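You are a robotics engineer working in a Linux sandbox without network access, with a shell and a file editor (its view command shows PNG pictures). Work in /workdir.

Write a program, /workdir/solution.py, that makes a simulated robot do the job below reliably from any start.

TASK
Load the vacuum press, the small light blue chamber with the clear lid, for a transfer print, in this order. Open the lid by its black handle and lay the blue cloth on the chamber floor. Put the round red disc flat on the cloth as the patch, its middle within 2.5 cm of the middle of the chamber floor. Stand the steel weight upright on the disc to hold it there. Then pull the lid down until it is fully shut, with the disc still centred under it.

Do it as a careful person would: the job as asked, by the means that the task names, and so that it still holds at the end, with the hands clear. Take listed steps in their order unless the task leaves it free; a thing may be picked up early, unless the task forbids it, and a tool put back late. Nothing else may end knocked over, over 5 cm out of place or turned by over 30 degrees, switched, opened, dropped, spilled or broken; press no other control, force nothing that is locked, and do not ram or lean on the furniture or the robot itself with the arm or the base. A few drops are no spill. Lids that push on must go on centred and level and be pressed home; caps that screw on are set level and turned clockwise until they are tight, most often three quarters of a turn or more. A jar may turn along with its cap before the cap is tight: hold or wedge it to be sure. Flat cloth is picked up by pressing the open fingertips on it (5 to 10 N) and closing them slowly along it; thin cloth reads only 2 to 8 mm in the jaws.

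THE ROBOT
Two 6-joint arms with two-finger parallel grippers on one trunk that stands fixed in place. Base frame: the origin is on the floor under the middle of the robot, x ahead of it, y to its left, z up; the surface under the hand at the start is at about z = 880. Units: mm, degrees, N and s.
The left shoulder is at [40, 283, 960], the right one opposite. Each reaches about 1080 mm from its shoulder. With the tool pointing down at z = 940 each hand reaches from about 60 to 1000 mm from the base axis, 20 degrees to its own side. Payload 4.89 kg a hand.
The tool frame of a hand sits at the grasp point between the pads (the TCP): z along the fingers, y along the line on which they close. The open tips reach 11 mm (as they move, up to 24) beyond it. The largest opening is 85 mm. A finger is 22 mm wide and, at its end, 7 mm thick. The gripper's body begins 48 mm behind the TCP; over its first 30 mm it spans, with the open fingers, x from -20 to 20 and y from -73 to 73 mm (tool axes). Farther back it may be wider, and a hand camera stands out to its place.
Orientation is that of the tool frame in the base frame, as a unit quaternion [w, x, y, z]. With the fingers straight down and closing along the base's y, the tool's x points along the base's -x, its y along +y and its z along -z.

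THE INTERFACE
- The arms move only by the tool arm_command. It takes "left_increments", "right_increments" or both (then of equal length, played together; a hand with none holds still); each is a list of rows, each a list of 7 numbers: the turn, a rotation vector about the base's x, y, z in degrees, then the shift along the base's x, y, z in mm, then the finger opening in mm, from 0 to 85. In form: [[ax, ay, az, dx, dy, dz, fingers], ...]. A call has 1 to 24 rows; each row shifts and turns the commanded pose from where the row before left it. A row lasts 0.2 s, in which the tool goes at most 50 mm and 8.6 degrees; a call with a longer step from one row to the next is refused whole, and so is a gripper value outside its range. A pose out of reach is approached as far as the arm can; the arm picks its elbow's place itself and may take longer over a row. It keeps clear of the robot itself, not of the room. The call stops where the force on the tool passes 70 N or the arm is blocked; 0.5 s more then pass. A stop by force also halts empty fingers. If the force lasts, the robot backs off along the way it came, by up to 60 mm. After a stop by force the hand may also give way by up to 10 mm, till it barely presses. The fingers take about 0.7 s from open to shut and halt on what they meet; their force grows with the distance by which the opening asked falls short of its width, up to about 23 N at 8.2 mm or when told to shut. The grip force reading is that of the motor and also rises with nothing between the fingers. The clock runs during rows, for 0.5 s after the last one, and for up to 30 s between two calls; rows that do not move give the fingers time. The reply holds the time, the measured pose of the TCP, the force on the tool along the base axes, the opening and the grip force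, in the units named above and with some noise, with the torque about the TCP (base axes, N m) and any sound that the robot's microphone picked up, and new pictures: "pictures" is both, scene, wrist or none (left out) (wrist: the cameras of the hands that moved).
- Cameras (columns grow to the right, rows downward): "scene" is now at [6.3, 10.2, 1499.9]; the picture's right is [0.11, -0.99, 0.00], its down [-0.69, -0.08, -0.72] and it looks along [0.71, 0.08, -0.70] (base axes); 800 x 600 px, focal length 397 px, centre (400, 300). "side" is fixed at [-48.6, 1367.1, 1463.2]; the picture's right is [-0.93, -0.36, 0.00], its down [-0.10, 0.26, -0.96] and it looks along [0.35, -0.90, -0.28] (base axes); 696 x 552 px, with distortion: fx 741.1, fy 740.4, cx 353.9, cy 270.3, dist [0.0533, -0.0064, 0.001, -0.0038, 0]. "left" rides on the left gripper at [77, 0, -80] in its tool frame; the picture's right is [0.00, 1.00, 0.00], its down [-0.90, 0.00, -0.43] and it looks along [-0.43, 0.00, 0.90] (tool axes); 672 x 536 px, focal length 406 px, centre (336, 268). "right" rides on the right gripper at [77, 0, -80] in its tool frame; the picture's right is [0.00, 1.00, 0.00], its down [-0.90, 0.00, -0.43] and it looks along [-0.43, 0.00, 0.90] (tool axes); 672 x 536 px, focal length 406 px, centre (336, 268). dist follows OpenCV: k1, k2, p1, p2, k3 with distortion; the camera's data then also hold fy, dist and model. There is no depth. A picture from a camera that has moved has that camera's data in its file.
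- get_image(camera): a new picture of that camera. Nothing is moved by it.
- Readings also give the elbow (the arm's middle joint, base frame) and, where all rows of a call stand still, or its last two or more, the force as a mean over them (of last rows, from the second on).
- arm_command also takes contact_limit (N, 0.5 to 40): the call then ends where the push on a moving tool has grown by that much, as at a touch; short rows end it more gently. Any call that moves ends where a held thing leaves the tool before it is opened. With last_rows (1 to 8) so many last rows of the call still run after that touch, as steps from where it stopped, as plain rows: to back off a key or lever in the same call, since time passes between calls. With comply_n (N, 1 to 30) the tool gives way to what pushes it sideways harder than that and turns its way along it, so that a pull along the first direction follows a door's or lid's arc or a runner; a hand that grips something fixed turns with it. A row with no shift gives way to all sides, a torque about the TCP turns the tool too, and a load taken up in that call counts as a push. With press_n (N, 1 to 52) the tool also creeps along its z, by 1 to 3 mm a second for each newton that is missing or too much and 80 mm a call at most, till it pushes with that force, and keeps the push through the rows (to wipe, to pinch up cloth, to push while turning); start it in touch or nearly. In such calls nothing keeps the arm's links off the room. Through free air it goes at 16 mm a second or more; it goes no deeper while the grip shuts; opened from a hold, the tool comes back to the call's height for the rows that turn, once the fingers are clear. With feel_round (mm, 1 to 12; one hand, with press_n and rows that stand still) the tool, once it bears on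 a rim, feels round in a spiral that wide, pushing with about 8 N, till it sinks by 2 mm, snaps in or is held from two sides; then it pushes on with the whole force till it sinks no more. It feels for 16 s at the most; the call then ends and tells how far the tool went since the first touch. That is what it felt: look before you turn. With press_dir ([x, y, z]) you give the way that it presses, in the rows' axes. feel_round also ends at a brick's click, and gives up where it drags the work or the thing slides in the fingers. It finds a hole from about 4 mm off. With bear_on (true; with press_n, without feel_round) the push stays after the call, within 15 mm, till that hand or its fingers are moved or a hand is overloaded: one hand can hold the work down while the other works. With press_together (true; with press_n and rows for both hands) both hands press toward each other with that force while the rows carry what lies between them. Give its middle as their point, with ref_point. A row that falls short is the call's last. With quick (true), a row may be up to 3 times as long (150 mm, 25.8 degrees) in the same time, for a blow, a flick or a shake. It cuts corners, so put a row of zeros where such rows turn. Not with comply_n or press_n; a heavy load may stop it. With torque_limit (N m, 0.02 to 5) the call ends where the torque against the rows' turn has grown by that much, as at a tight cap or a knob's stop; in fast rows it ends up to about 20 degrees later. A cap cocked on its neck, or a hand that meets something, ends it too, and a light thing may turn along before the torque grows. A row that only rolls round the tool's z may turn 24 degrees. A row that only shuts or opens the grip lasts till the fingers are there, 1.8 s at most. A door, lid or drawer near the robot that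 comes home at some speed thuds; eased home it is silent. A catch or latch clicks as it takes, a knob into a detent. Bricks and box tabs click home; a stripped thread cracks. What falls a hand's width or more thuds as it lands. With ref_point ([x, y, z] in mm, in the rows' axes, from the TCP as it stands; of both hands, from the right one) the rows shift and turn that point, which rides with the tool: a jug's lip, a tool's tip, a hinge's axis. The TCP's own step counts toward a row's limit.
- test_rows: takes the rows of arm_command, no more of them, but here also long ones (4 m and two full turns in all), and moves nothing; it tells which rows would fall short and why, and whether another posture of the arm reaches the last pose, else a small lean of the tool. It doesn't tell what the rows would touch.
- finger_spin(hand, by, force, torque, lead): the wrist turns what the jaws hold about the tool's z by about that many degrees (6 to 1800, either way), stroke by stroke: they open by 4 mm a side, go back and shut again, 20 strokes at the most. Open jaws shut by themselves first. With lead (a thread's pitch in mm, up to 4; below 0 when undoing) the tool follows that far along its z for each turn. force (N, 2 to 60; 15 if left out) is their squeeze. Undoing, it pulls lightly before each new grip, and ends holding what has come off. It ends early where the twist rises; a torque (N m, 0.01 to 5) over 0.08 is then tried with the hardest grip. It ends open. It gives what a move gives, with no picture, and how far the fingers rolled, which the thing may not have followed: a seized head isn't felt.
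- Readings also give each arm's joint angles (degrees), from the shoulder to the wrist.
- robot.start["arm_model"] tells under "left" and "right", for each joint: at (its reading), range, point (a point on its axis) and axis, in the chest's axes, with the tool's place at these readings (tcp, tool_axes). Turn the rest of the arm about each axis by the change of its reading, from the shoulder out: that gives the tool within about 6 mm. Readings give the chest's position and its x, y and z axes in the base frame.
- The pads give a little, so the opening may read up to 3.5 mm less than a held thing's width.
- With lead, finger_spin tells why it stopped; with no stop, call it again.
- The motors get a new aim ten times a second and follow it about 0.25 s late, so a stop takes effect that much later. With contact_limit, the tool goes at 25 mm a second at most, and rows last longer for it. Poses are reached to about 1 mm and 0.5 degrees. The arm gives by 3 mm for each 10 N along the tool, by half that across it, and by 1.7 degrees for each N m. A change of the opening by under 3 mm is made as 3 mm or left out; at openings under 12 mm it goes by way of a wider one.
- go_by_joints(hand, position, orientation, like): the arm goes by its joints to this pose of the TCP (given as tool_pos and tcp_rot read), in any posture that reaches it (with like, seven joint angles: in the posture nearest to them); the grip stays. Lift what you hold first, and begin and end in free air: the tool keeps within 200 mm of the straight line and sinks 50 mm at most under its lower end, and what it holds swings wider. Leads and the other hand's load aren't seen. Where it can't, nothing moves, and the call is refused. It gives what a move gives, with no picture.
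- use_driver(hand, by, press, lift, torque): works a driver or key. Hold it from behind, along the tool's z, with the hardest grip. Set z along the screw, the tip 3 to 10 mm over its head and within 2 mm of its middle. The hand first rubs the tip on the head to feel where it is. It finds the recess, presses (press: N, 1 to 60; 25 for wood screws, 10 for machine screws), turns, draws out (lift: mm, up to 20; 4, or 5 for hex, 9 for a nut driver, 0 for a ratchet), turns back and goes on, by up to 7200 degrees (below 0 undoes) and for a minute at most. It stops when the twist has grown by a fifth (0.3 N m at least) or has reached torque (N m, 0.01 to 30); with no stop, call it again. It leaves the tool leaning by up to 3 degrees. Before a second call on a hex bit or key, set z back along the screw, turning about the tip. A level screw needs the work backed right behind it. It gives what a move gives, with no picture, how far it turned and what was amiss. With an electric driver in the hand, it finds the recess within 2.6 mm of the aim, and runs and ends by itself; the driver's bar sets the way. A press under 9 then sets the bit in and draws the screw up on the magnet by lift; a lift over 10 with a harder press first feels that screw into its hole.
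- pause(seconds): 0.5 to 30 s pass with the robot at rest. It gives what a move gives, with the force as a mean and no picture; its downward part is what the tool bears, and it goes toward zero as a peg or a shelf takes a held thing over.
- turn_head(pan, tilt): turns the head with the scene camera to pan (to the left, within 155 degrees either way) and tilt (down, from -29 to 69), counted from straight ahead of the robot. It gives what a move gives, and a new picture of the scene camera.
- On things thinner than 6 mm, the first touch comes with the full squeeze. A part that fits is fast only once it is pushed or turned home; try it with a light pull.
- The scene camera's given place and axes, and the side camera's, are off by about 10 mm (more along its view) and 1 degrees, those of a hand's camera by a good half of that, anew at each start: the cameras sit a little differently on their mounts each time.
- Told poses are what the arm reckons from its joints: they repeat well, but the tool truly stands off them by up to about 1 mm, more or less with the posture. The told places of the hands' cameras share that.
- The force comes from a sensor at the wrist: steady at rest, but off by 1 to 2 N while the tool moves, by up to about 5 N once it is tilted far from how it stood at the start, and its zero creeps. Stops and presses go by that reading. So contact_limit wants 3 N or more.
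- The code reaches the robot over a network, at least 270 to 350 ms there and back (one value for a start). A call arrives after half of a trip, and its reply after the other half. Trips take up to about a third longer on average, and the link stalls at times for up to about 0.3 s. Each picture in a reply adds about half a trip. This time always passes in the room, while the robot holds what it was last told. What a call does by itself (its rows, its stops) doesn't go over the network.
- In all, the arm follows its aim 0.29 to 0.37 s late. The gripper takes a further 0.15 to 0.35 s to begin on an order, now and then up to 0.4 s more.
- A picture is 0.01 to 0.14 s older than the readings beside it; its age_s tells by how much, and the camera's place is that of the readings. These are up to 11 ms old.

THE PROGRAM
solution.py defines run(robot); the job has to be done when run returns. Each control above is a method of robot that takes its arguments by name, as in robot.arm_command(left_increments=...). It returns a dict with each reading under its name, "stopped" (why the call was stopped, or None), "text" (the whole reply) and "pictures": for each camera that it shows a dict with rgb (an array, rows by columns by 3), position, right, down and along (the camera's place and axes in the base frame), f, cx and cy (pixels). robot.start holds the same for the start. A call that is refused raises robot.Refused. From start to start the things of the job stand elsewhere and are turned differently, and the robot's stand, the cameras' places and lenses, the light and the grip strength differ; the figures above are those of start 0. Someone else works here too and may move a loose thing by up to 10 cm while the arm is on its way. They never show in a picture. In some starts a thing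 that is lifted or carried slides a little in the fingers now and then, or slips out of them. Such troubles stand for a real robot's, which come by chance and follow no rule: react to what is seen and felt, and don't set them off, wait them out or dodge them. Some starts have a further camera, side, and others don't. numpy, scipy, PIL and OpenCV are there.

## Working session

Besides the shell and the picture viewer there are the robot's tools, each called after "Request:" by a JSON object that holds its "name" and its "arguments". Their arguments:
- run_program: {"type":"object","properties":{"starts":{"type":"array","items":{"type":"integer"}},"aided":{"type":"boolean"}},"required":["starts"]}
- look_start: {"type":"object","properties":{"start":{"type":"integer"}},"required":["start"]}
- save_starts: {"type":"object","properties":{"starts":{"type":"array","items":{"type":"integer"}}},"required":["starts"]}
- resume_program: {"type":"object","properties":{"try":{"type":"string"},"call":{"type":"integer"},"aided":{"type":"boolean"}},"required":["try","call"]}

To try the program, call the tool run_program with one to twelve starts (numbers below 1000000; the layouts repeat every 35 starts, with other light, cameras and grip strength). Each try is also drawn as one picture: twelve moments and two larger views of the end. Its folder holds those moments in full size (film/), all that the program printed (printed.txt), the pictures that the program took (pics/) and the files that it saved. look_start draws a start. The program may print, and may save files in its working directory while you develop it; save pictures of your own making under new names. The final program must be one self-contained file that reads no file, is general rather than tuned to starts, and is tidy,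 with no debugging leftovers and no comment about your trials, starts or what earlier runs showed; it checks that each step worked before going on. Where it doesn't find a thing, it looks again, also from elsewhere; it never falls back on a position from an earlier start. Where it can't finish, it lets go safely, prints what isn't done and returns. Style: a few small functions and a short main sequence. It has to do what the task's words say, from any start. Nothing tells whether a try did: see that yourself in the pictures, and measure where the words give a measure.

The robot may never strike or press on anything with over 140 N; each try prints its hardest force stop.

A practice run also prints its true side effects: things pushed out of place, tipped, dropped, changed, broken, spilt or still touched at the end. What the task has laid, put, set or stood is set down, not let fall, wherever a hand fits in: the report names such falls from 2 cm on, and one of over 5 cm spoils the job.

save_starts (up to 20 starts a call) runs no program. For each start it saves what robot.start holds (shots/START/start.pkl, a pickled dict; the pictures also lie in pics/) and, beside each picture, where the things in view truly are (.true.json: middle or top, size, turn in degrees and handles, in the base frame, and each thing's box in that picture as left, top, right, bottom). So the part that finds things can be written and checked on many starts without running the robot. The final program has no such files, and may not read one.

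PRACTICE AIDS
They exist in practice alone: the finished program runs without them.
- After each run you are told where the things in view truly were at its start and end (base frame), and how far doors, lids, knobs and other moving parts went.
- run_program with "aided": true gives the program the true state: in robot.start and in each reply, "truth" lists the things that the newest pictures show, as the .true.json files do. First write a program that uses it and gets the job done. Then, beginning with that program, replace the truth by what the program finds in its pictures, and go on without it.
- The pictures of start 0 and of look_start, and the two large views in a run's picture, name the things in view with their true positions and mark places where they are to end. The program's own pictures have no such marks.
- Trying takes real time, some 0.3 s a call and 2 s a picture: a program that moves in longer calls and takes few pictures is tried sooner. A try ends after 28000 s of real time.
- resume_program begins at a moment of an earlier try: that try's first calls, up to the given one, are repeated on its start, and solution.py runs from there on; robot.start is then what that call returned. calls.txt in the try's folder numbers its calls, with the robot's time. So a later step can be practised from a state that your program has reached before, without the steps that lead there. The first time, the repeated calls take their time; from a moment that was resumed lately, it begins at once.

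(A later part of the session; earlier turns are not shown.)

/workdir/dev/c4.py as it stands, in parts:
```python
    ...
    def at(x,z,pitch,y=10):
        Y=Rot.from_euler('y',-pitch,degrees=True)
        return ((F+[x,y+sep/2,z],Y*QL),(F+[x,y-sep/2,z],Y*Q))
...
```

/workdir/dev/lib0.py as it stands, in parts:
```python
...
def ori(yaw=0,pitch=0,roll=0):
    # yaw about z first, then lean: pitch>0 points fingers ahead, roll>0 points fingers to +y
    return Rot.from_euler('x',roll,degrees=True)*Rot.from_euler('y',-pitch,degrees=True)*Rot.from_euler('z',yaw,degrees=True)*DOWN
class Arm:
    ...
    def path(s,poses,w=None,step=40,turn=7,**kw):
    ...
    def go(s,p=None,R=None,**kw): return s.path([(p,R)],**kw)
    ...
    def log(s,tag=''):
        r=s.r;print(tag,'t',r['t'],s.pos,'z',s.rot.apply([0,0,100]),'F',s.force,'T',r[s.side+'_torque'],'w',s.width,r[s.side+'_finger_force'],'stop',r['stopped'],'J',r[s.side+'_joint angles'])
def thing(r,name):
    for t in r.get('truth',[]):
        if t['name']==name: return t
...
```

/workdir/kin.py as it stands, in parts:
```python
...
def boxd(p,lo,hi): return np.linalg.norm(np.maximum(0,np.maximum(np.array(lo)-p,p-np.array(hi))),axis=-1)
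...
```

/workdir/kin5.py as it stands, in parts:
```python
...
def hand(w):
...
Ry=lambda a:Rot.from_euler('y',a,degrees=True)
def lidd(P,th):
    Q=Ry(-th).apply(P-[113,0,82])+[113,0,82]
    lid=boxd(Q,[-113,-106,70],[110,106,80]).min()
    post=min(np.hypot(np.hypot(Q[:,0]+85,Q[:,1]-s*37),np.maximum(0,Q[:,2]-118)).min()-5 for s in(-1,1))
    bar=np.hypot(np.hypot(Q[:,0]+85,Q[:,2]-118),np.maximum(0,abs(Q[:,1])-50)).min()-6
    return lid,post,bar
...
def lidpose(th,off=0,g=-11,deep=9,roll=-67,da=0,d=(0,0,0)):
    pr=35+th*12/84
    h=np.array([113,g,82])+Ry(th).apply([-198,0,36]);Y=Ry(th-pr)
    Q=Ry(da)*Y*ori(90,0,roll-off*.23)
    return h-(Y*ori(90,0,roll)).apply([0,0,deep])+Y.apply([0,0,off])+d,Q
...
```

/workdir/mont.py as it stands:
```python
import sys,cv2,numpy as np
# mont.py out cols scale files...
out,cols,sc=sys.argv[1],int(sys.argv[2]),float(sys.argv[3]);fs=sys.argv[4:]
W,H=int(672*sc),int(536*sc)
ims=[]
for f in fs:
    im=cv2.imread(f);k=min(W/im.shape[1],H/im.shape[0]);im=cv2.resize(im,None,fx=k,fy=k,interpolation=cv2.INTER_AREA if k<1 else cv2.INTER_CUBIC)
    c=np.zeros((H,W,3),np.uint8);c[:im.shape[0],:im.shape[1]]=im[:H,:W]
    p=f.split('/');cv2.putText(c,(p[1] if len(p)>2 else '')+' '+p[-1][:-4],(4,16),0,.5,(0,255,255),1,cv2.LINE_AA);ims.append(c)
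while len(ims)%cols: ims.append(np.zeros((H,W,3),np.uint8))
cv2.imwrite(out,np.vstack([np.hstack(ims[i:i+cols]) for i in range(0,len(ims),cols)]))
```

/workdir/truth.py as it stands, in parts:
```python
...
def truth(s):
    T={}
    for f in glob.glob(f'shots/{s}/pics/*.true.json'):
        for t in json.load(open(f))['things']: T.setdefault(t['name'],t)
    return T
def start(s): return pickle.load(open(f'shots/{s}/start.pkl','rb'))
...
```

```bash
cd /workdir; cat > kin6.py <<'E'
from kin5 import *
from scipy.optimize import minimize
def arm(p,R,side=1):
    B=np.array([60,420.*side,960]);z=R.apply([0,0,1]);W=p-242*z;d=W-B;r=np.hypot(*d[:2])
    pan=np.arctan2(d[1],d[0])+side*np.arcsin(134/r);n=np.array([-np.sin(pan),np.cos(pan),0]);f=np.array([np.cos(pan),np.sin(pan),0])
    u=np.cross(z,n);s=np.linalg.norm(u);u/=s;w2=W-100*u;w1=w2+127*n*side
    a,b=(w1-B)@f,(w1-B)[2];D=np.hypot(a,b);Dc=min(D,816.9)
    t=np.arctan2(b,a)+np.arccos((425**2+Dc**2-392**2)/(2*425*Dc));el=B+425*(np.cos(t)*f+[0,0,np.sin(t)])-7*n*side
    segs=[(el,w1,45),(w1+25*n*side,w2,48),(w2-25*u,W,48),(W-25*z,p-100*z,48)]
    return 817-D,segs,np.degrees(np.arcsin(s))
def segd(segs,lo,hi): return min(boxd(np.linspace(a,b,12),lo,hi).min()-r for a,b,r in segs)
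Fs=[np.array(f,float) for f in([568,208,900],[568,108,900],[668,157,900],[668,208,900])]
H=hand(26)
def way(v): return np.array(v[:3]),Rot.from_euler('z',v[5],degrees=True)*Ry(v[3])*ori(90,0,v[4])
def ev(poses,th,n=5):
    out=[]
    for (p,P),(q,Q) in zip(poses,poses[1:]):
        for s in np.linspace(0,1,n)[1:]:
            x=p*(1-s)+q*s;R=Rot.from_rotvec((Q*P.inv()).as_rotvec()*s)*P
            d=lidd(R.apply(H)+x,th);A=[arm(F+x,R) for F in Fs]
            out.append([*x,*d,min(a[0] for a in A),min(segd(a[1],F+[82,-2000,528],F+[400,2000,650]) for a,F in zip(A,Fs)),min(a[2] for a in A)])
    return np.array(out)
if __name__=='__main__':
    th=84
    print(ev([lidpose(84),lidpose(84,32),lidpose(84,32,g=135)],84))
    p0=lidpose(th)
    def poses(v): return [p0]+[way(v[i:i+6]) for i in(0,6,12)]+[way([-150,150,300,0,-70,0])]
    def cost(v):
        o=ev(poses(v),th,5);tgt=np.minimum(14,3+np.arange(1,len(o)+1)*3)
        c=np.maximum(0,tgt[:,None]-o[:,3:6])**2
        return c.sum()+(np.maximum(0,np.minimum(20,tgt)-o[:,6])**2).sum()+(np.maximum(0,20-o[:,7])**2).sum()+(np.maximum(0,20-o[:,8])**2).sum()*.3+1e-3*((v-v0)**2).sum()
    v0=np.array([147,-3,308,25,-73,0, 142,60,320,10,-75,-10, 130,140,305,10,-75,-15.])
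    r=minimize(cost,v0,method='L-BFGS-B',options=dict(maxiter=40,eps=.3));print(r.fun,r.x.reshape(3,6));print(ev(poses(r.x),th))
E
time python kin6.py
```

```text
[[135.   -2.7 291.9   6.7   6.2   3.5  -1.6  16.4  23.6]
 [139.9  -2.7 298.3  10.4  12.6   7.1  -4.8  13.9  21.9]
 [144.7  -2.7 304.7  14.1  16.8  10.3  -8.1  11.5  20.2]
 [149.5  -2.7 311.   17.8  21.7  16.6 -11.8   8.9  18.6]
 [149.5  33.8 311.   18.8  22.4  16.6 -18.2   5.9  20.9]
 [149.5  70.3 311.   35.6  21.2  16.6 -25.3   3.7  23.4]
 [149.5 106.8 311.   35.6  49.6  37.1 -33.2   2.   25.9]
 [149.5 143.3 311.   39.6  84.   70.6 -41.9   0.7  28.5]]
64.0131434326241 [[150.3  -0.1 315.   24.5 -80.1   2.3]
 [153.4  63.8 317.6  16.3 -59.8  18.1]
 [127.2 146.5 295.9   8.9 -83.7   0.9]]
[[ 135.2   -2.1  292.9    5.5    5.8    2.9    8.3   18.8   21.9]
 [ 140.2   -1.4  300.3    8.5   12.     6.    14.5   19.1   18.5]
 [ 145.3   -0.7  307.6   11.8   17.5   10.7   19.5   19.3   15. ]
 [ 150.3   -0.1  315.    15.6   23.4   15.3   22.5   19.2   11.4]
 [ 151.1   15.9  315.7   15.    28.    17.5   46.2   19.4   15.2]
 [ 151.9   31.9  316.3   14.2   24.5   16.6   62.6   28.8   19.5]
 [ 152.7   47.9  317.    20.    19.2   15.7   73.5   34.1   24.1]
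 [ 153.4   63.8  317.6   31.2   16.3   14.8   80.8   30.4   28.9]
 [ 146.9   84.5  312.2   19.6   24.4   13.6   76.5   36.1   23.6]
 [ 140.3  105.2  306.7   20.7   41.9   28.8   61.5   25.2   19.8]
 [ 133.8  125.8  301.3   23.1   61.3   48.    38.4   20.2   18.4]
 [ 127.2  146.5  295.9   23.5   81.5   68.4   14.5   36.4   19.8]
 [  57.9  147.4  296.9   16.3   83.1   83.1   77.3   44.2   23.2]
 [ -11.4  148.2  297.9   69.8   85.6  134.2  135.4   96.9   27.1]
 [ -80.7  149.1  299.   124.5   88.7  196.7  188.1  159.5   31.5]
 [-150.   150.   300.   182.2   92.4  251.   235.   219.9   35.9]]
real	0m15.370s
user	0m17.172s
sys	0m0.075s
```

```bash
cd /workdir; cat > kin7.py <<'E'
from kin6 import *
Rz=lambda a:Rot.from_euler('z',a,degrees=True)
def hp(th,lift=0,side=0,k=(.35,.15,.16,.05)):
    a=th*6/7-35;Q=Ry(a)*ori(90,0,-67)
    p=np.array([113,-11,82])+Ry(th).apply([-198,0,36])-Q.apply([0,0,9])+Ry(a).apply([0,0,lift])+[0,side,0]
    return p,Rz(side*k[2])*Ry(a*(1-lift*k[0]/37))*ori(90,0,-67-lift*k[1]+side*k[3])
if __name__=='__main__':
  for k in [(.35,.15,.16,.0),(.35,.15,.12,.0),(.45,.15,.12,.0),(.45,.2,.12,.02)]:
    print(k)
    P=[hp(84,k=k),hp(84,32,k=k),hp(84,32,75,k=k),hp(84,32,150,k=k)];P.append((np.array([-150,150,300]),P[-1][1]))
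    print(ev(P,84,4))
  k=(.45,.15,.12,.0)
  for th in (0,20,40,60,75,80,86,90):
    P=[hp(th,k=k),hp(th,32,k=k),hp(th,32,150,k=k)];P.append((np.array([-150,150,300]),P[-1][1]))
    o=ev(P,th,9);print(th,o[2:,3:].min(0))
E
time python kin7.py
```

```text
(0.35, 0.15, 0.16, 0.0)
[[ 136.6   -2.7  294.     9.3    8.7    6.1    2.1   13.7   23.6]
 [ 143.1   -2.7  302.5   15.8   13.9    5.6    2.8    9.1   22. ]
 [ 149.5   -2.7  311.    22.6   18.4   12.     3.4    4.9   20.3]
 [ 149.5   22.3  311.    17.2   22.6   12.2   21.5    7.7   19.4]
 [ 149.5   47.3  311.    19.3   16.    12.5   39.3   12.7   18.6]
 [ 149.5   72.3  311.    23.3   17.7   13.    57.    22.8   17.9]
 [ 149.5   97.3  311.    27.1   35.5   24.1   74.5   36.4   17.3]
 [ 149.5  122.3  311.    37.2   57.    44.    91.9   52.    16.9]
 [ 149.5  147.3  311.    47.2   79.8   66.4  109.2   67.    16.6]
 [  49.7  148.2  307.4   24.2   82.3   92.   178.7  123.6   17.6]
 [ -50.2  149.1  303.7  102.9   85.5  165.8  240.3  198.2   20.2]
 [-150.   150.   300.   201.1   89.   257.5  294.8  278.5   24.8]]
(0.35, 0.15, 0.12, 0.0)
[[ 136.6   -2.7  294.     9.3    8.7    6.1    2.1   13.7   23.6]
 [ 143.1   -2.7  302.5   15.8   13.9    5.6    2.8    9.1   22. ]
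 [ 149.5   -2.7  311.    22.6   18.4   12.     3.4    4.9   20.3]
 [ 149.5   22.3  311.    18.5   22.6   12.1   15.5    5.9   19.9]
 [ 149.5   47.3  311.    22.2   15.7   12.3   27.     7.1   19.6]
 [ 149.5   72.3  311.    25.1   17.8   12.6   37.8   10.2   19.2]
 [ 149.5   97.3  311.    29.6   36.7   24.8   48.1   15.5   18.9]
 [ 149.5  122.3  311.    39.3   58.5   45.4   57.8   22.6   18.6]
 [ 149.5  147.3  311.    45.1   81.5   68.    67.    30.9   18.4]
 [  49.7  148.2  307.4   22.6   84.1   90.5  140.8   96.3   20.3]
 [ -50.2  149.1  303.7  104.    87.3  166.   209.   174.    23.6]
 [-150.   150.   300.   197.1   90.8  258.3  270.9  258.1   28.4]]
(0.45, 0.15, 0.12, 0.0)
[[ 136.6   -2.7  294.     9.5    8.7    5.8    4.1   13.8   23.6]
 [ 143.1   -2.7  302.5   16.3   13.5    4.8    6.8    9.5   21.9]
 [ 149.5   -2.7  311.    23.6   17.7   11.     9.5    5.9   20.1]
 [ 149.5   22.3  311.    19.5   21.8   11.2   21.7    7.1   19.8]
 [ 149.5   47.3  311.    21.5   14.8   11.4   33.3    9.1   19.4]
 [ 149.5   72.3  311.    22.3   17.2   11.8   44.3   13.6   19.1]
 [ 149.5   97.3  311.    27.4   36.1   24.2   54.7   20.    18.9]
 [ 149.5  122.3  311.    38.2   58.2   45.    64.5   27.9   18.6]
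 [ 149.5  147.3  311.    45.4   81.3   67.7   73.8   36.7   18.4]
 [  49.7  148.2  307.4   22.6   83.8   90.6  146.9  100.9   20.1]
 [ -50.2  149.1  303.7  103.6   86.9  165.9  214.   177.8   23.3]
 [-150.   150.   300.   197.2   90.3  258.1  274.6  261.8   28. ]]
(0.45, 0.2, 0.12, 0.02)
[[ 136.6   -2.7  294.     9.     8.5    5.8    4.9   14.9   23.1]
 [ 143.1   -2.7  302.5   15.5   13.4    5.     8.2   11.6   20.9]
 [ 149.5   -2.7  311.    22.3   17.8   11.5   11.1    8.9   18.7]
 [ 149.5   22.3  311.    18.8   21.7   11.6   22.9    9.1   18.8]
 [ 149.5   47.3  311.    21.    15.    11.7   34.    10.2   18.9]
 [ 149.5   72.3  311.    22.2   17.2   11.8   44.4   13.8   19. ]
 [ 149.5   97.3  311.    27.7   36.1   24.2   54.    19.4   19.2]
 [ 149.5  122.3  311.    38.4   58.3   45.1   62.9   26.4   19.4]
 [ 149.5  147.3  311.    45.2   81.6   67.9   71.1   34.5   19.7]
 [  49.7  148.2  307.4   22.5   84.    90.5  144.7   98.1   21.4]
 [ -50.2  149.1  303.7  103.8   87.1  166.   212.1  174.8   24.4]
 [-150.   150.   300.   196.3   90.5  258.2  272.6  259.3   29. ]]
0 [ 11.7   9.8   4.7 335.  289.1  16.9]
20 [ 10.8   9.8   5.9 305.1 236.7  18.1]
40 [ 10.3   9.8   7.  210.5 150.3  19. ]
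60 [ 10.1   9.8   6.  115.1  66.3  19.2]
75 [10.2  9.8  5.1 45.9 11.4 18.7]
80 [10.2  9.8  4.8 22.5  4.5 18.5]
86 [10.3  9.9  4.3 -4.4  7.1 18.3]
90 [ 10.4   9.9   4.  -21.7  10.4  18.1]
real	0m0.533s
user	0m0.683s
sys	0m0.031s
```

```bash
mkdir -p /workdir/dev; cd /workdir; cat > dev/per1.py <<'E'
import sys,time;sys.path.insert(0,'.')
import cv2,numpy as np
from scipy import ndimage,optimize
from truth import *
np.set_printoptions(precision=1,suppress=True,linewidth=200)
def grid(centre,reach,step):
    return np.stack(np.meshgrid(*[np.arange(c-r,c+r+step/2,step) for c,r in zip(centre,reach)],indexing='ij'),-1)
def sample(pic,image,xy,z):
    d=np.dstack([xy,np.broadcast_to(z,xy.shape[:2])])-pic['position']
    k=pic['f']/np.maximum(d@pic['along'],1)
    u,v=pic['cx']+k*(d@pic['right']),pic['cy']+k*(d@pic['down'])
    return cv2.remap(image,u.astype('f4'),v.astype('f4'),cv2.INTER_LINEAR,borderMode=cv2.BORDER_REPLICATE)
def chans(pic):
    rgb=pic['rgb'].astype('f4')+8
    low=rgb.min(2);white=np.median(rgb[(low>=np.percentile(low,60))&(low<=np.percentile(low,90))],0)
    r,g,b=np.moveaxis(np.log(rgb/white),2,0)
    return dict(grey=(r+g+b)/3,red=r-np.maximum(g,b),blue=b-r)
def rim_outline(x,y,yaw,scale=1):
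    t=np.linspace(-1,1,100);o=np.ones(100)
    z=np.r_[t,t,o,-o]*100+1j*np.r_[o,-o,t,t]*94.5
    z=z*scale*np.exp(1j*np.radians(yaw))+x+1j*y
    return np.array([z.real,z.imag])
def find_rim(pic,centre,reach,step,yaws):
    xy=grid(centre,reach,step);view=sample(pic,chans(pic)['grey'],xy,70)
    n=int(7/step)*2+1
    dark=np.minimum(cv2.morphologyEx(view,cv2.MORPH_BLACKHAT,np.ones((n,n))),1)
    dark=cv2.GaussianBlur(dark,(0,0),2/step)
    best=[]
    for yaw in yaws:
        m=int(145/step);k=np.zeros((2*m+1,2*m+1),'f4');np.add.at(k,tuple((rim_outline(0,0,yaw)/step+m).round().astype(int)),1/400)
        s=cv2.filter2D(dark,-1,k,borderType=cv2.BORDER_CONSTANT)
        best.append((s.max(),*xy.reshape(-1,2)[s.argmax()],yaw))
    sc=s.copy();s0=max(best)
    def cost(v): return -ndimage.map_coordinates(dark,(rim_outline(*v[:3],1+v[3]/100)-xy[0,0][:,None])/step,order=1).mean()
    v0=np.r_[s0[1:],0]
    r=optimize.minimize(cost,v0,method='Nelder-Mead',options=dict(initial_simplex=np.vstack([v0,v0+2*np.eye(4)])))
    second=max(b[0] for b in best if np.hypot(b[1]-s0[1],b[2]-s0[2])>40) if any(np.hypot(b[1]-s0[1],b[2]-s0[2])>40 for b in best) else 0
    return r.x,-r.fun,s0[0],second
def cam(S,name,o):
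    p=dict(S['pictures'][name])
    for k in('position','right','down','along'):p[k]=np.array(p[k],float)
    p['position']=p['position']-o;return p
if __name__=='__main__':
  for s in range(35):
    S=start(s);F=np.array(truth(s)['vacuum chamber floor']['top']);t=time.time()
    a=find_rim(cam(S,'scene',[0,0,900]),(650,0),(400,700),2,range(-40,41,4))
    b=find_rim(cam(S,'left',F),(0,0),(170,170),1,range(-6,7,2))
    print(s,a[0]-[*F[:2],0,0],'%.2f %.2f %.2f'%a[1:],'|',b[0],'%.2f %.2f'%b[1:3],'%.1fs'%(time.time()-t))
E
python dev/per1.py
```

```text
0 [-18.   -9.6  -0.   -2. ] 0.80 0.71 0.31 | [ 0.5 -6.9 -0.   2.5] 0.86 0.70 0.4s
1 [-17.    8.4   0.   -1. ] 0.79 0.77 0.28 | [-7.4 -0.   0.1  2.5] 0.69 0.57 0.4s
2 [-39.4  -8.    0.4  -3.1] 0.81 0.60 0.00 | [-4.5  9.   0.   0.5] 0.62 0.59 0.4s
3 [-24.4 -18.   -0.   -1.6] 0.70 0.64 0.24 | [-4.9 -2.4  0.   0.1] 0.75 0.73 0.4s
4 [-19.3  -5.7   1.3  -2.3] 0.78 0.66 0.00 | [-1.5  1.  -0.   0.5] 0.85 0.83 0.4s
5 [-3.7 12.1 -0.7  2. ] 0.80 0.68 0.39 | [42.6 -6.1 -0.   0.4] 0.56 0.57 0.4s
6 [32.4  0.7 -0.7  1.5] 0.61 0.55 0.19 | [ 0.5 -0.9  0.   1.5] 0.79 0.72 0.4s
7 [-18.4   7.   -0.    1.6] 0.80 0.70 0.00 | [-15.5   2.9  -0.1  -1.6] 0.70 0.65 0.4s
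8 [13.5  1.  -0.   0.5] 0.71 0.70 0.00 | [ 4.  -2.4  0.   1. ] 0.86 0.83 0.4s
9 [-10.5   6.   -0.    0.5] 0.90 0.90 0.00 | [3.5 4.  0.  0.5] 0.83 0.80 0.4s
10 [ 9.7 15.   0.   3.7] 0.90 0.59 0.27 | [-3.   2.5 -0.   0. ] 0.77 0.76 0.4s
11 [-5.2 -7.5 -0.6  4.3] 0.64 0.39 0.00 | [ 7.1 -6.1 -0.8  1.4] 0.85 0.78 0.4s
12 [ -6.  -11.6  -0.   -2. ] 0.84 0.78 0.00 | [ -8.6 -11.   -0.3   0. ] 0.82 0.80 0.4s
13 [-12.6  -3.9  -1.    0.3] 0.90 0.87 0.00 | [-8.4  8.9 -0.4  1. ] 0.78 0.74 0.4s
14 [  6.6 -19.9  -0.9   4.1] 0.83 0.55 0.31 | [-9.1 -0.1  0.2  0.2] 0.87 0.86 0.4s
15 [-17.3   1.7  -0.4  -0.9] 0.84 0.84 0.00 | [-6.5  4.9  0.  -1.5] 0.67 0.62 0.4s
16 [ -5.9 -15.7  -1.    0.4] 0.78 0.78 0.00 | [1.6 1.8 0.3 3.3] 0.83 0.66 0.4s
17 [-5.2  0.   0.   4.8] 0.82 0.51 0.27 | [-5.   2.6  0.1  1.1] 0.86 0.81 0.4s
18 [-5.9 -7.2  0.8  1. ] 0.87 0.83 0.00 | [ 5.2 -1.1 -0.6  1.3] 0.73 0.67 0.4s
19 [  9.  -16.4  -0.    1. ] 0.66 0.66 0.21 | [-4.2 -4.2 -0.8  0.6] 0.86 0.82 0.4s
20 [-26.    2.6   0.   -2. ] 0.90 0.83 0.33 | [ 1.5  5.  -0.  -0.5] 0.65 0.63 0.4s
21 [ 8.  19.6 -0.   2. ] 0.80 0.66 0.33 | [-4.  -3.  -0.4  1.9] 0.79 0.69 0.4s
22 [ 6.  -1.   0.1  3.8] 0.88 0.58 0.31 | [-8.2  2.5  0.   3.2] 0.72 0.53 0.4s
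23 [-8.5 -3.  -0.  -0.5] 0.84 0.86 0.34 | [-3.6  0.   0.4  0.9] 0.77 0.74 0.4s
24 [16.3 -2.  -0.   3.7] 0.72 0.55 0.00 | [ 2.  -2.2 -0.8  2.7] 0.80 0.63 0.4s
25 [-10.7   9.    0.9   1.6] 0.73 0.64 0.00 | [-6.5  7.   0.   0.5] 0.81 0.80 0.4s
26 [-5.   0.6  0.   1. ] 0.79 0.79 0.00 | [-6.1 -2.4 -0.8  0.1] 0.74 0.72 0.4s
27 [-4.3  4.   0.   3.7] 0.71 0.48 0.31 | [-11.7   3.2   0.7  -0.1] 0.82 0.78 0.4s
28 [-27.    7.6  -0.   -1. ] 0.90 0.89 0.31 | [ 1.5 -2.6  0.2  1.8] 0.84 0.75 0.4s
29 [ -8.7 -14.1  -0.7   2.2] 0.80 0.62 0.29 | [-7.5  3.5 -0.4  0.5] 0.76 0.73 0.4s
30 [-21.7  -1.    0.   -3.7] 0.69 0.46 0.26 | [-1.5 -2.6 -0.7  0.1] 0.83 0.80 0.4s
31 [-4.   1.4  0.8  0.6] 0.69 0.69 0.31 | [-4.  -9.6 -0.4  1.7] 0.85 0.77 0.4s
32 [-8.  -1.5 -0.   0. ] 0.61 0.63 0.25 | [-6.6 -8.6 -0.4  1.8] 0.84 0.74 0.4s
33 [3.7 1.1 0.  1.7] 0.62 0.55 0.30 | [-9.3  0.7 -0.8 -0.1] 0.71 0.67 0.4s
34 [ 6.3 -3.  -0.   3.7] 0.85 0.53 0.40 | [-1.4  1.   0.   1.6] 0.83 0.75 0.4s
```

```bash
cd /workdir; cat > dev/per2.py <<'E'
from per1 import *
GEAR=np.array([[-107,-102,107,102,70],[-120,-253,102,-121,140],[-120,-900,300,-377,290],[-112,465,60,680,50]],float)
def rings_score(pic,image,xy,level,rings,step,soft):
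    total=0
    for z,r in rings:
        v=cv2.GaussianBlur(sample(pic,image,xy,level+z),(0,0),1/step+.3)
        gx,gy=np.gradient(v,step);g=gx+1j*gy
        field=g*g/(abs(g)**2+soft**2)
        m=int((r+4)/step);o=grid((0,0),(m*step,m*step),step)@[1,1j]
        w=np.exp(-.5*((abs(o)-r)/1.2)**2);k=w*np.exp(2j*np.angle(o))/w.sum()
        total=total+cv2.filter2D(field.real.astype('f4'),-1,k.real)+cv2.filter2D(field.imag.astype('f4'),-1,k.imag)
    return total/len(rings)
def find(pic,chan,rings,soft,centre=(-130,0),reach=(230,750),step=2):
    xy=grid(centre,reach,step)
    s=rings_score(pic,chans(pic)[chan],xy,-20,rings,step,soft)
    for x0,y0,x1,y1,z in GEAR: s[(xy[...,0]>x0-5)&(xy[...,0]<x1+5)&(xy[...,1]>y0-5)&(xy[...,1]<y1+5)]=0
    p=xy.reshape(-1,2)[s.argmax()]
    return p,s.max(),s[np.linalg.norm(xy-p,axis=2)>45].max()
def calib(S,name,F):
    pic=cam(S,name,F);v,sc,_,_=find_rim(pic,(0,0),(200,200),2,range(-4,5,2))
    C=pic['position'];pic['position']=np.array([0,0,70])-(np.array([v[0],v[1],70])-C)/(1+v[3]/100)
    return pic
if __name__=='__main__':
  W=[(0,22.5),(38,22.5),(52,14)]
  for s in range(35):
    S=start(s);T=truth(s);F=np.array(T['vacuum chamber floor']['top']);t=time.time()
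    w=np.array(T['test weight']['centre'])-F;d=np.array(T['metal disc']['centre'])-F
    sc=calib(S,'scene',F);lf=calib(S,'left',F)
    a=find(sc,'grey',W,.01);b=find(lf,'grey',W,.01);c=find(sc,'red',[(0,25),(8,25)],.03)
    print(s,'W',a[0]-w[:2],'%.2f %.2f'%a[1:],'| L',b[0]-w[:2],'%.2f %.2f'%b[1:],'| D',c[0]-d[:2],'%.2f %.2f'%c[1:],'%.1fs'%(time.time()-t))
E
cd dev; cd ..; PYTHONPATH=dev python dev/per2.py
```

```text
Traceback (most recent call last):
  File "/workdir/dev/per2.py", line 1, in <module>
    from per1 import *
  File "/workdir/dev/per1.py", line 2, in <module>
    import cv2,numpy as np
ModuleNotFoundError: No module named 'cv2'
```

```bash
cd /workdir; echo $PYTHONPATH; python dev/per2.py
```

```text
0 W [ 8. -3.] 0.59 0.37 | L [ 6. -5.] 0.60 0.27 | D [8. 7.] 0.85 0.31 0.4s
1 W [ 8. -5.] 0.54 0.44 | L [258. -37.] 0.25 0.23 | D [11.  6.] 0.87 0.31 0.4s
2 W [ 7. -1.] 0.58 0.52 | L [15. -7.] 0.35 0.25 | D [11. -3.] 0.89 0.34 0.4s
3 W [4. 0.] 0.55 0.50 | L [ 4. -2.] 0.52 0.43 | D [7. 4.] 0.83 0.31 0.4s
4 W [ -6. -13.] 0.48 0.39 | L [ 6. -1.] 0.62 0.40 | D [17. -1.] 0.86 0.32 0.4s
5 W [14.  1.] 0.59 0.39 | L [-42.  17.] 0.50 0.37 | D [ 2. 11.] 0.88 0.31 0.4s
6 W [12. -2.] 0.55 0.43 | L [ 10. -14.] 0.41 0.31 | D [8. 4.] 0.88 0.31 0.4s
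7 W [8. 0.] 0.63 0.46 | L [ 6. -4.] 0.56 0.38 | D [8. 4.] 0.90 0.29 0.4s
8 W [11. -8.] 0.47 0.43 | L [ 3. -2.] 0.60 0.37 | D [10.  8.] 0.83 0.31 0.4s
9 W [8. 1.] 0.62 0.44 | L [ 6. -3.] 0.56 0.42 | D [9. 4.] 0.85 0.35 0.4s
10 W [ 8. -5.] 0.60 0.31 | L [ 6. -5.] 0.59 0.30 | D [9. 6.] 0.83 0.32 0.4s
11 W [12. -2.] 0.44 0.40 | L [ 8. -8.] 0.53 0.34 | D [5. 7.] 0.91 0.30 0.4s
12 W [11. -2.] 0.53 0.40 | L [11. -8.] 0.46 0.45 | D [7. 3.] 0.86 0.39 0.4s
13 W [17.  8.] 0.64 0.45 | L [7. 0.] 0.49 0.42 | D [5. 6.] 0.83 0.30 0.4s
14 W [11.  2.] 0.65 0.40 | L [5. 0.] 0.39 0.27 | D [3. 9.] 0.87 0.29 0.4s
15 W [11.  0.] 0.61 0.47 | L [ 3. -4.] 0.46 0.43 | D [8. 5.] 0.82 0.33 0.4s
16 W [12.  1.] 0.60 0.46 | L [ 6. -5.] 0.54 0.45 | D [6. 9.] 0.86 0.33 0.4s
17 W [ 6. -4.] 0.58 0.44 | L [ 2. -4.] 0.53 0.38 | D [11.  6.] 0.87 0.26 0.4s
18 W [ 3. -7.] 0.58 0.40 | L [ 7. -3.] 0.55 0.46 | D [12. -1.] 0.83 0.26 0.4s
19 W [ 8. -8.] 0.59 0.39 | L [10.  0.] 0.59 0.46 | D [9. 3.] 0.86 0.32 0.4s
20 W [7. 1.] 0.63 0.45 | L [ 7. -3.] 0.53 0.39 | D [8. 2.] 0.85 0.31 0.4s
21 W [10.  2.] 0.55 0.46 | L [ 6. -4.] 0.55 0.27 | D [7. 6.] 0.87 0.29 0.4s
22 W [ 6. -5.] 0.54 0.41 | L [ 2. -3.] 0.50 0.47 | D [11.  2.] 0.85 0.28 0.4s
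23 W [ 9. -2.] 0.58 0.39 | L [ 3. -4.] 0.48 0.25 | D [10.  4.] 0.84 0.28 0.4s
24 W [14. -8.] 0.57 0.41 | L [  44. -590.] 0.52 0.38 | D [10.  7.] 0.85 0.27 0.4s
25 W [-2. -8.] 0.61 0.44 | L [ 4. -6.] 0.42 0.26 | D [11. -1.] 0.87 0.34 0.3s
26 W [11. -5.] 0.54 0.41 | L [15. -7.] 0.42 0.42 | D [13.  3.] 0.82 0.33 0.4s
27 W [10. -2.] 0.60 0.42 | L [ 2. -4.] 0.55 0.36 | D [10.  9.] 0.90 0.31 0.3s
28 W [9. 7.] 0.54 0.42 | L [-223. -399.] 0.40 0.37 | D [5. 7.] 0.89 0.32 0.4s
29 W [8. 2.] 0.61 0.39 | L [8. 0.] 0.53 0.27 | D [1. 4.] 0.89 0.34 0.3s
30 W [7. 2.] 0.64 0.37 | L [9. 2.] 0.47 0.40 | D [6. 0.] 0.90 0.33 0.4s
31 W [ 0. -8.] 0.52 0.39 | L [ 6. -6.] 0.51 0.38 | D [16.  2.] 0.85 0.36 0.4s
32 W [7. 0.] 0.60 0.46 | L [ 5. -2.] 0.49 0.41 | D [7. 4.] 0.89 0.31 0.3s
33 W [ 9. -4.] 0.59 0.43 | L [ 3. -2.] 0.50 0.30 | D [ 7. 14.] 0.88 0.30 0.3s
34 W [ 9. -4.] 0.59 0.46 | L [ 5. -4.] 0.57 0.47 | D [11.  5.] 0.88 0.31 0.4s
```

```bash
cd /workdir; cat > dev/per3.py <<'E'
from per2 import *
def parts(pic,chan,rings,soft,centre=(-130,0),reach=(230,750),step=2):
    xy=grid(centre,reach,step);im=chans(pic)[chan]
    s=np.array([rings_score(pic,im,xy,-20,[r],step,soft) for r in rings])
    for x0,y0,x1,y1,z in GEAR: s[:,(xy[...,0]>x0-5)&(xy[...,0]<x1+5)&(xy[...,1]>y0-5)&(xy[...,1]<y1+5)]=0
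    return xy,s
if __name__=='__main__':
  W=[(0,22.5),(38,22.5),(52,14)]
  for s in range(0,35,2):
    S=start(s);T=truth(s);F=np.array(T['vacuum chamber floor']['top'])
    w=np.array(T['test weight']['centre'])-F;d=np.array(T['metal disc']['centre'])-F
    out=[]
    for c in('scene','left'):
        pic=calib(S,c,F);xy,P=parts(pic,'grey',W,.01);m=P.mean(0)
        near=np.linalg.norm(xy-w[:2],axis=2)<40;dd=np.linalg.norm(xy-d[:2],axis=2)<80
        i=np.where(near,m,-1).argmax();j=np.where(~near&~dd,m,-1).argmax()
        out+=[c,'%.2f'%m.flat[i],(P.reshape(3,-1)[:,i]*100).round(),'fp %.2f'%m.flat[j],xy.reshape(-1,2)[j],(P.reshape(3,-1)[:,j]*100).round()]
    print(s,*out)
E
python dev/per3.py
```

```text
0 scene 0.59 [52. 53. 73.] fp 0.28 [-118.  532.] [16. 35. 34.] left 0.60 [39. 72. 70.] fp 0.27 [  72. -284.] [46. 13. 23.]
2 scene 0.58 [51. 69. 55.] fp 0.35 [-360. -454.] [26. 30. 50.] left 0.35 [28. 40. 36.] fp 0.25 [-52. 412.] [ 6. 39. 30.]
4 scene 0.48 [47. 40. 58.] fp 0.27 [-360. -536.] [40. 12. 29.] left 0.62 [54. 67. 66.] fp 0.40 [-126. -182.] [23. 41. 54.]
6 scene 0.55 [37. 64. 64.] fp 0.33 [ 48. 710.] [47. -7. 61.] left 0.41 [35. 46. 42.] fp 0.26 [-118.  528.] [ 9. 13. 55.]
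8 scene 0.47 [24. 49. 67.] fp 0.27 [ 34. 698.] [21. -0. 61.] left 0.60 [33. 72. 75.] fp 0.34 [-128. -178.] [18. 41. 42.]
10 scene 0.60 [50. 55. 74.] fp 0.25 [ 42. 716.] [47.  8. 20.] left 0.59 [33. 71. 73.] fp 0.30 [  98. -298.] [40. 32. 17.]
12 scene 0.53 [36. 53. 70.] fp 0.30 [ 36. 696.] [43. -4. 53.] left 0.46 [35. 56. 46.] fp 0.36 [-352.   28.] [37. 33. 39.]
14 scene 0.65 [51. 69. 75.] fp 0.38 [-126. -180.] [16. 38. 61.] left 0.39 [47. 72. -1.] fp 0.27 [  72. -286.] [32. 13. 35.]
16 scene 0.60 [51. 59. 72.] fp 0.35 [ 52. 694.] [50. 12. 43.] left 0.54 [31. 76. 55.] fp 0.24 [-126. -178.] [ 0. 36. 36.]
18 scene 0.58 [39. 67. 67.] fp 0.25 [ 34. 692.] [35. 14. 25.] left 0.55 [33. 83. 49.] fp 0.46 [-354.   42.] [58. 44. 37.]
20 scene 0.63 [56. 60. 74.] fp 0.29 [ 32. 708.] [49.  7. 29.] left 0.53 [50. 72. 36.] fp 0.33 [-126. -176.] [19. 35. 46.]
22 scene 0.54 [35. 62. 65.] fp 0.25 [ 38. 730.] [26. 30. 18.] left 0.50 [27. 70. 53.] fp 0.27 [  70. -288.] [45. 23. 12.]
24 scene 0.57 [49. 48. 73.] fp 0.29 [ 46. 696.] [41.  8. 37.] left 0.29 [39. 33. 16.] fp 0.38 [-128. -180.] [24. 40. 49.]
26 scene 0.54 [44. 54. 64.] fp 0.24 [-120.  530.] [ 2. 32. 40.] left 0.42 [27. 50. 48.] fp 0.30 [-350.   56.] [36. 45. 10.]
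28 scene 0.54 [58. 54. 52.] fp 0.31 [-126. -182.] [ 9. 40. 45.] left 0.33 [58. 20. 23.] fp 0.40 [-354.   28.] [37. 32. 50.]
30 scene 0.64 [59. 60. 72.] fp 0.31 [ 36. 696.] [ 39. -12.  64.] left 0.47 [37. 71. 34.] fp 0.40 [-128. -176.] [24. 42. 55.]
32 scene 0.60 [48. 62. 70.] fp 0.36 [ 36. 708.] [46.  2. 59.] left 0.49 [41. 74. 31.] fp 0.41 [-128. -180.] [20. 49. 54.]
34 scene 0.59 [44. 64. 69.] fp 0.30 [ 34. 692.] [ 27. -10.  74.] left 0.57 [47. 76. 48.] fp 0.41 [-126. -180.] [26. 45. 51.]
```

```bash
cd /workdir; cat > dev/e5.py <<'E'
def run(robot):
    L=Arm(robot,'left');R=Arm(robot,'right')
    F=np.array(thing(robot.start,'vacuum chamber floor')['top'])
    W=np.array(thing(robot.start,'test weight')['centre'])
    R.go(F+[-230,-400,400]);L.r=R.r
    for yaw,p in ((-90,(-20,30,190)),(0,(-30,0,190)),(90,(-20,-30,200)),(45,(-80,-40,300)),(0,(-100,0,230))):
        L.go(F+p,ori(yaw),pictures='wrist');L.log()
    L.go(F+[-150,0,150],ori(0,30),pictures='wrist');L.log()
    L.go(F+[-230,0,280],ori(0,0),pictures='wrist');L.log()
    for yaw,h in ((0,150),(0,60),(90,60),(-90,60),(-90,150)):
        L.go(W+[0,0,h],ori(yaw),pictures='wrist');L.log()
    L.go(F+[-230,220,400],ori(0),pictures='scene');L.log()
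E
cat dev/lib0.py dev/e5.py > solution.py
```

```text
(no output)
```

Request:
{"name": "run_program", "arguments": {"starts": [0,5], "aided": true}}

```text
start 0: the program ran to its end; ended at 44 s after 15 calls; force stops 0; side effects: none; picture: runs/012_start0/film.png
truly, at the start (base frame, mm): vacuum chamber lid middle [566.0, 157.0, 975.0], turned to -0.0 degrees (shut 0.0, open 100.0); lens cloth middle [337.0, 162.0, 881.0], its own corners [[444.0, 65.0, 884.0], [436.0, 263.0, 881.0], [237.0, 255.0, 881.0], [246.0, 59.0, 882.0]], 100% lying open; vacuum chamber floor top [568.0, 157.0, 900.0], turned -90.0 degrees; metal disc middle [280.0, -370.0, 884.0], turned -128.0 degrees; test weight middle [418.0, 548.0, 908.0], turned -151.0 degrees; vent valve middle [568.0, -30.0, 1072.0], turned to 0.0 degrees (shut 0.0, open 90.0); curing oven door middle [461.0, -370.0, 1032.0], turned to 0.0 degrees (shut 0.0, open 115.0); vacuum pump switch middle [437.0, -30.0, 925.0], turned to 0.0 degrees (shut 0.0, open 90.0); parts bin middle [788.0, 310.0, 1500.0], turned -90.0 degrees; parts bin middle [788.0, 110.0, 1500.0], turned -90.0 degrees
truly, at the end (base frame, mm): vacuum chamber lid middle [566.0, 157.0, 975.0], turned to -0.0 degrees (shut 0.0, open 100.0); lens cloth middle [337.0, 162.0, 881.0], its own corners [[444.0, 65.0, 884.0], [436.0, 263.0, 881.0], [237.0, 255.0, 881.0], [246.0, 59.0, 882.0]], 100% lying open; vacuum chamber floor top [568.0, 157.0, 900.0], turned -90.0 degrees; metal disc middle [280.0, -370.0, 884.0], turned -128.0 degrees; test weight middle [418.0, 548.0, 908.0], turned -151.0 degrees; curing oven door middle [461.0, -370.0, 1032.0], turned to 0.0 degrees (shut 0.0, open 115.0); vent valve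 middle [568.0, -30.0, 1072.0], turned to 0.0 degrees (shut 0.0, open 90.0); torque arm middle [518.0, 599.0, 986.0], turned to -0.0 degrees (shut 0.0, open 25.0); oven temperature dial middle [437.0, -570.0, 1050.0], turned to 0.0 degrees (shut 0.0, open 120.0); vacuum pump switch middle [437.0, -30.0, 925.0], turned to 0.0 degrees (shut 0.0, open 90.0)
truly, parts that move: vacuum chamber lid turns from 0 (shut) to 100 (open) degrees: -0 at the start, -0 to -0 on the way, -0 at the end; vent valve turns from 0 (shut) to 90 (open) degrees: 0 at the start, 0 to 0 on the way, 0 at the end; curing oven door turns from 0 (shut) to 115 (open) degrees: 0 at the start, 0 to 0 on the way, 0 at the end; vacuum pump switch turns from 0 (shut) to 90 (open) degrees: 0 at the start, 0 to 0 on the way, 0 at the end; oven temperature dial turns from 0 (shut) to 120 (open) degrees: 0 at the start, 0 to 0 on the way, 0 at the end; torque arm turns from 0 (shut) to 25 (open) degrees: -0 at the start, -0 to -0 on the way, -0 at the end; torque checker zero button slides from 0 (shut) to 4 (open) mm: -0 at the start, -0 to -0 on the way, -0 at the end; torque checker power switch turns from 0 (shut) to 90 (open) degrees: -0 at the start, -0 to -0 on the way, -0 at the end
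 t 5.1 [ 548.3  186.9 1089.7] z [  -0.1    0.4 -100. ] F [-0.1 -0.1  0. ] T [0.04, -0.02, 0.0] w 85.2 0.1 stop None J [11.3, 4.9, 0.0, 92.6, 97.4, 90.2, -78.7]
 t 8.8 [ 537.7  157.  1090.1] z [   0.     0.2 -100. ] F [ 0.1 -0.2  0.4] T [0.03, 0.05, 0.0] w 85.2 0.0 stop None J [14.7, 5.4, 0.0, 92.1, 97.5, 90.1, 14.6]
 t 12.5 [ 548.5  126.9 1100.6] z [  -0.1    0.4 -100. ] F [-0.4  0.1 -0.5] T [-0.01, -0.07, 0.0] w 85.2 0.1 stop None J [17.5, 8.7, 0.0, 86.8, 95.3, 90.2, 107.3]
 t 15.1 [ 487.9  117.6 1199.9] z [   0.7   -0.1 -100. ] F [-0.1  0.2 -0.2] T [-0.04, -0.01, -0.03] w 85.2 0.1 stop None J [20.5, 2.3, 0.0, 79.4, 82.0, 90.1, 65.5]
 t 17.6 [ 468.2  156.3 1129.8] z [  -0.2    0.2 -100. ] F [-0.2 -0.1  0.3] T [0.01, -0.05, 0.02] w 85.2 0.2 stop None J [16.9, -3.2, 0.0, 95.1, 91.7, 90.1, 16.9]
 t 19.8 [ 418.2  156.6 1049.4] z [ 49.9  -0.1 -86.7] F [-0.1 -1.3  0.8] T [0.12, 0.06, 0.19] w 85.2 0.2 stop None J [25.7, -16.6, 0.0, 129.7, 140.6, 102.4, 22.8]
 t 22.0 [ 338.5  157.5 1180.5] z [   0.8    0.  -100. ] F [-0.5  0.  -0.3] T [0.0, -0.06, -0.01] w 85.2 0.1 stop None J [22.9, -17.9, 0.0, 99.4, 81.9, 90.2, 23.0]
 t 25.3 [ 417.   547.7 1058.4] z [  -0.6    0.  -100. ] F [-0.3 -0.1  0.7] T [0.03, -0.08, 0.0] w 85.2 0.0 stop None J [-40.2, -17.9, 0.0, 117.2, 99.0, 90.2, -40.3]
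 t 27.1 [418.9 548.3 968.4] z [  -0.6    0.4 -100. ] F [-0.1  0.3  0.1] T [-0.04, -0.03, 0.01] w 85.2 0.2 stop None J [-40.0, -13.4, 0.0, 128.0, 114.4, 90.3, -40.1]
 t 30.8 [417.2 548.3 967.8] z [  -0.1    0.1 -100. ] F [-0.1  0.   0.6] T [0.02, -0.01, -0.01] w 85.2 0.0 stop None J [-40.3, -13.8, 0.0, 128.3, 114.5, 90.1, 49.7]
 t 38.1 [417.6 548.4 968. ] z [  -0.1   -0.1 -100. ] F [0.3 0.3 0.3] T [-0.02, 0.03, 0.0] w 85.2 0.1 stop None J [-40.4, -13.8, 0.0, 128.3, 114.5, 89.9, -130.2]
 t 39.8 [ 417.4  547.7 1057.9] z [   0.1    0.1 -100. ] F [-0.2 -0.1 -0.2] T [-0.01, -0.06, -0.02] w 85.2 0.1 stop None J [-40.4, -18.1, 0.0, 117.5, 99.4, 89.9, -130.1]
 t 43.6 [ 338.1  377.4 1299.5] z [   0.2   -0.  -100. ] F [-0.2  0.1 -0.1] T [-0.01, -0.04, -0.01] w 85.2 0.1 stop None J [-19.7, -26.5, 0.0, 85.7, 59.3, 90.0, -20.2]

start 5: the program ran to its end; ended at 40 s after 15 calls; force stops 0; side effects: none; picture: runs/012_start5/film.png
truly, at the start (base frame, mm): vacuum chamber lid middle [566.0, 157.0, 975.0], turned to -0.0 degrees (shut 0.0, open 100.0); lens cloth middle [337.0, 162.0, 881.0], its own corners [[444.0, 65.0, 884.0], [436.0, 263.0, 881.0], [237.0, 255.0, 881.0], [246.0, 59.0, 882.0]], 100% lying open; vacuum chamber floor top [568.0, 157.0, 900.0], turned -90.0 degrees; metal disc middle [406.0, -220.0, 884.0], turned 69.0 degrees; test weight middle [362.0, 494.0, 908.0], turned -139.0 degrees; vent valve middle [568.0, -30.0, 1072.0], turned to 0.0 degrees (shut 0.0, open 90.0); curing oven door middle [461.0, -370.0, 1032.0], turned to 0.0 degrees (shut 0.0, open 115.0); vacuum pump switch middle [437.0, -30.0, 925.0], turned to 0.0 degrees (shut 0.0, open 90.0)
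truly, at the end (base frame, mm): vacuum chamber lid middle [566.0, 157.0, 975.0], turned to -0.0 degrees (shut 0.0, open 100.0); lens cloth middle [337.0, 162.0, 881.0], its own corners [[444.0, 65.0, 884.0], [436.0, 263.0, 881.0], [237.0, 255.0, 881.0], [246.0, 59.0, 882.0]], 100% lying open; vacuum chamber floor top [568.0, 157.0, 900.0], turned -90.0 degrees; metal disc middle [406.0, -220.0, 884.0], turned 69.0 degrees; test weight middle [362.0, 494.0, 908.0], turned -139.0 degrees; torque arm middle [518.0, 599.0, 986.0], turned to -0.0 degrees (shut 0.0, open 25.0); torque checker zero button middle [518.0, 665.0, 955.0], slid to -0.0 (shut 0.0, open 4.0); torque checker power switch middle [456.0, 720.0, 904.0], turned to -0.0 degrees (shut 0.0, open 90.0); curing oven door middle [461.0, -370.0, 1032.0], turned to 0.0 degrees (shut 0.0, open 115.0); vent valve middle [568.0, -30.0, 1072.0], turned to 0.0 degrees (shut 0.0, open 90.0); oven temperature dial middle [437.0, -570.0, 1050.0], turned to 0.0 degrees (shut 0.0, open 120.0); vacuum pump switch middle [437.0, -30.0, 925.0], turned to 0.0 degrees (shut 0.0, open 90.0)
truly, parts that move: vacuum chamber lid turns from 0 (shut) to 100 (open) degrees: -0 at the start, -0 to -0 on the way, -0 at the end; vent valve turns from 0 (shut) to 90 (open) degrees: 0 at the start, 0 to 0 on the way, 0 at the end; curing oven door turns from 0 (shut) to 115 (open) degrees: 0 at the start, 0 to 0 on the way, 0 at the end; vacuum pump switch turns from 0 (shut) to 90 (open) degrees: 0 at the start, 0 to 0 on the way, 0 at the end; oven temperature dial turns from 0 (shut) to 120 (open) degrees: 0 at the start, 0 to 0 on the way, 0 at the end; torque arm turns from 0 (shut) to 25 (open) degrees: -0 at the start, -0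 to -0 on the way, -0 at the end; torque checker zero button slides from 0 (shut) to 4 (open) mm: -0 at the start, -0 to -0 on the way, -0 at the end; torque checker power switch turns from 0 (shut) to 90 (open) degrees: -0 at the start, -0 to -0 on the way, -0 at the end
 t 5.3 [ 547.9  187.5 1090.3] z [   0.3    0.  -100. ] F [-0.3 -1.1  0.6] T [0.16, -0.03, 0.0] w 85.2 0.0 stop None J [11.1, 4.7, 0.0, 92.8, 97.6, 90.0, -78.6]
 t 9.0 [ 538.2  157.4 1090.2] z [  -0.    -0.2 -100. ] F [ 0.  -0.1 -0.1] T [0.02, 0.02, -0.01] w 85.2 0.0 stop None J [14.5, 5.4, 0.0, 92.0, 97.4, 89.9, 14.4]
 t 12.8 [ 548.4  127.5 1101.1] z [  -0.1    0.4 -100. ] F [0.5 0.2 0.3] T [-0.02, 0.07, -0.01] w 85.2 0.0 stop None J [17.4, 8.6, 0.0, 86.8, 95.2, 90.2, 107.5]
 t 15.3 [ 488.6  117.3 1199.3] z [   0.    -0.6 -100. ] F [-0.1 -0.5  0.4] T [0.07, -0.02, -0.03] w 85.2 0.1 stop None J [20.3, 2.5, 0.0, 79.2, 81.9, 89.6, 65.4]
 t 17.9 [ 467.6  156.9 1130.3] z [  -0.2   -0.2 -100. ] F [-0.4 -1.   0.6] T [0.15, -0.04, 0.0] w 85.2 0.0 stop None J [16.8, -3.4, 0.0, 95.1, 91.6, 89.9, 16.4]
 t 20.0 [ 418.7  156.7 1049.9] z [ 49.9   0.7 -86.7] F [ 0.1 -0.8  1.7] T [0.18, 0.15, 0.07] w 85.2 0.0 stop None J [25.9, -16.4, 0.0, 129.5, 140.4, 102.9, 22.9]
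 t 22.2 [ 338.4  157.5 1179.9] z [   0.8   -0.4 -100. ] F [-0.5 -0.8 -0.6] T [0.12, -0.06, -0.03] w 85.2 0.1 stop None J [22.8, -18.1, 0.0, 99.7, 82.1, 90.0, 23.0]
 t 25.1 [ 361.   493.7 1058. ] z [  -0.8    0.4 -100. ] F [-0.2 -0.5  0.6] T [0.08, -0.04, -0.02] w 85.2 0.0 stop None J [-39.1, -29.6, 0.0, 123.9, 94.1, 90.4, -39.4]
 t 26.9 [362.1 494.4 968.1] z [   0.    -0.4 -100. ] F [-0.3 -0.3  1. ] T [0.05, -0.05, -0.01] w 85.2 0.1 stop None J [-39.5, -26.4, 0.0, 135.8, 109.3, 89.9, -39.4]
 t 30.6 [361.9 494.3 967.9] z [   0.    0. -100.] F [-0.5 -0.4  0.7] T [0.05, -0.06, 0.01] w 85.2 0.0 stop None J [-39.4, -26.4, 0.0, 135.9, 109.5, 90.0, 50.7]
 t 36.8 [360.8 495.6 968.3] z [   0.1   -0.8 -100. ] F [ 0.2 -0.3 -0.1] T [0.06, 0.03, 0.0] w 85.2 0.1 stop None J [-40.0, -26.6, 0.0, 135.9, 109.1, 89.6, 175.3]
 t 38.1 [361.  496.3 969. ] z [   0.2   -0.6 -100. ] F [ 0.1 -0.6  0.2] T [0.08, 0.02, -0.01] w 85.2 0.0 stop None J [-40.1, -26.6, 0.0, 135.7, 109.0, 89.7, 175.2]
 t 39.5 [360.  495.8 970. ] z [   0.2   -0.6 -100. ] F [ 0.5 -1.   0.3] T [0.16, 0.06, -0.01] w 85.2 0.1 stop None J [-40.1, -26.8, 0.0, 135.7, 108.8, 89.7, 175.6]
```

```bash
cd /workdir; ls runs/012_start0/pics | grep png; python mont.py v/m.png 3 0.62 $(ls runs/012_start0/pics/*left.png)
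```

```text
000_left.png
000_right.png
000_scene.png
000_side.png
002_left.png
004_left.png
005_left.png
007_left.png
008_left.png
010_left.png
011_left.png
012_left.png
014_left.png
015_left.png
019_left.png
020_left.png
021_scene.png
```

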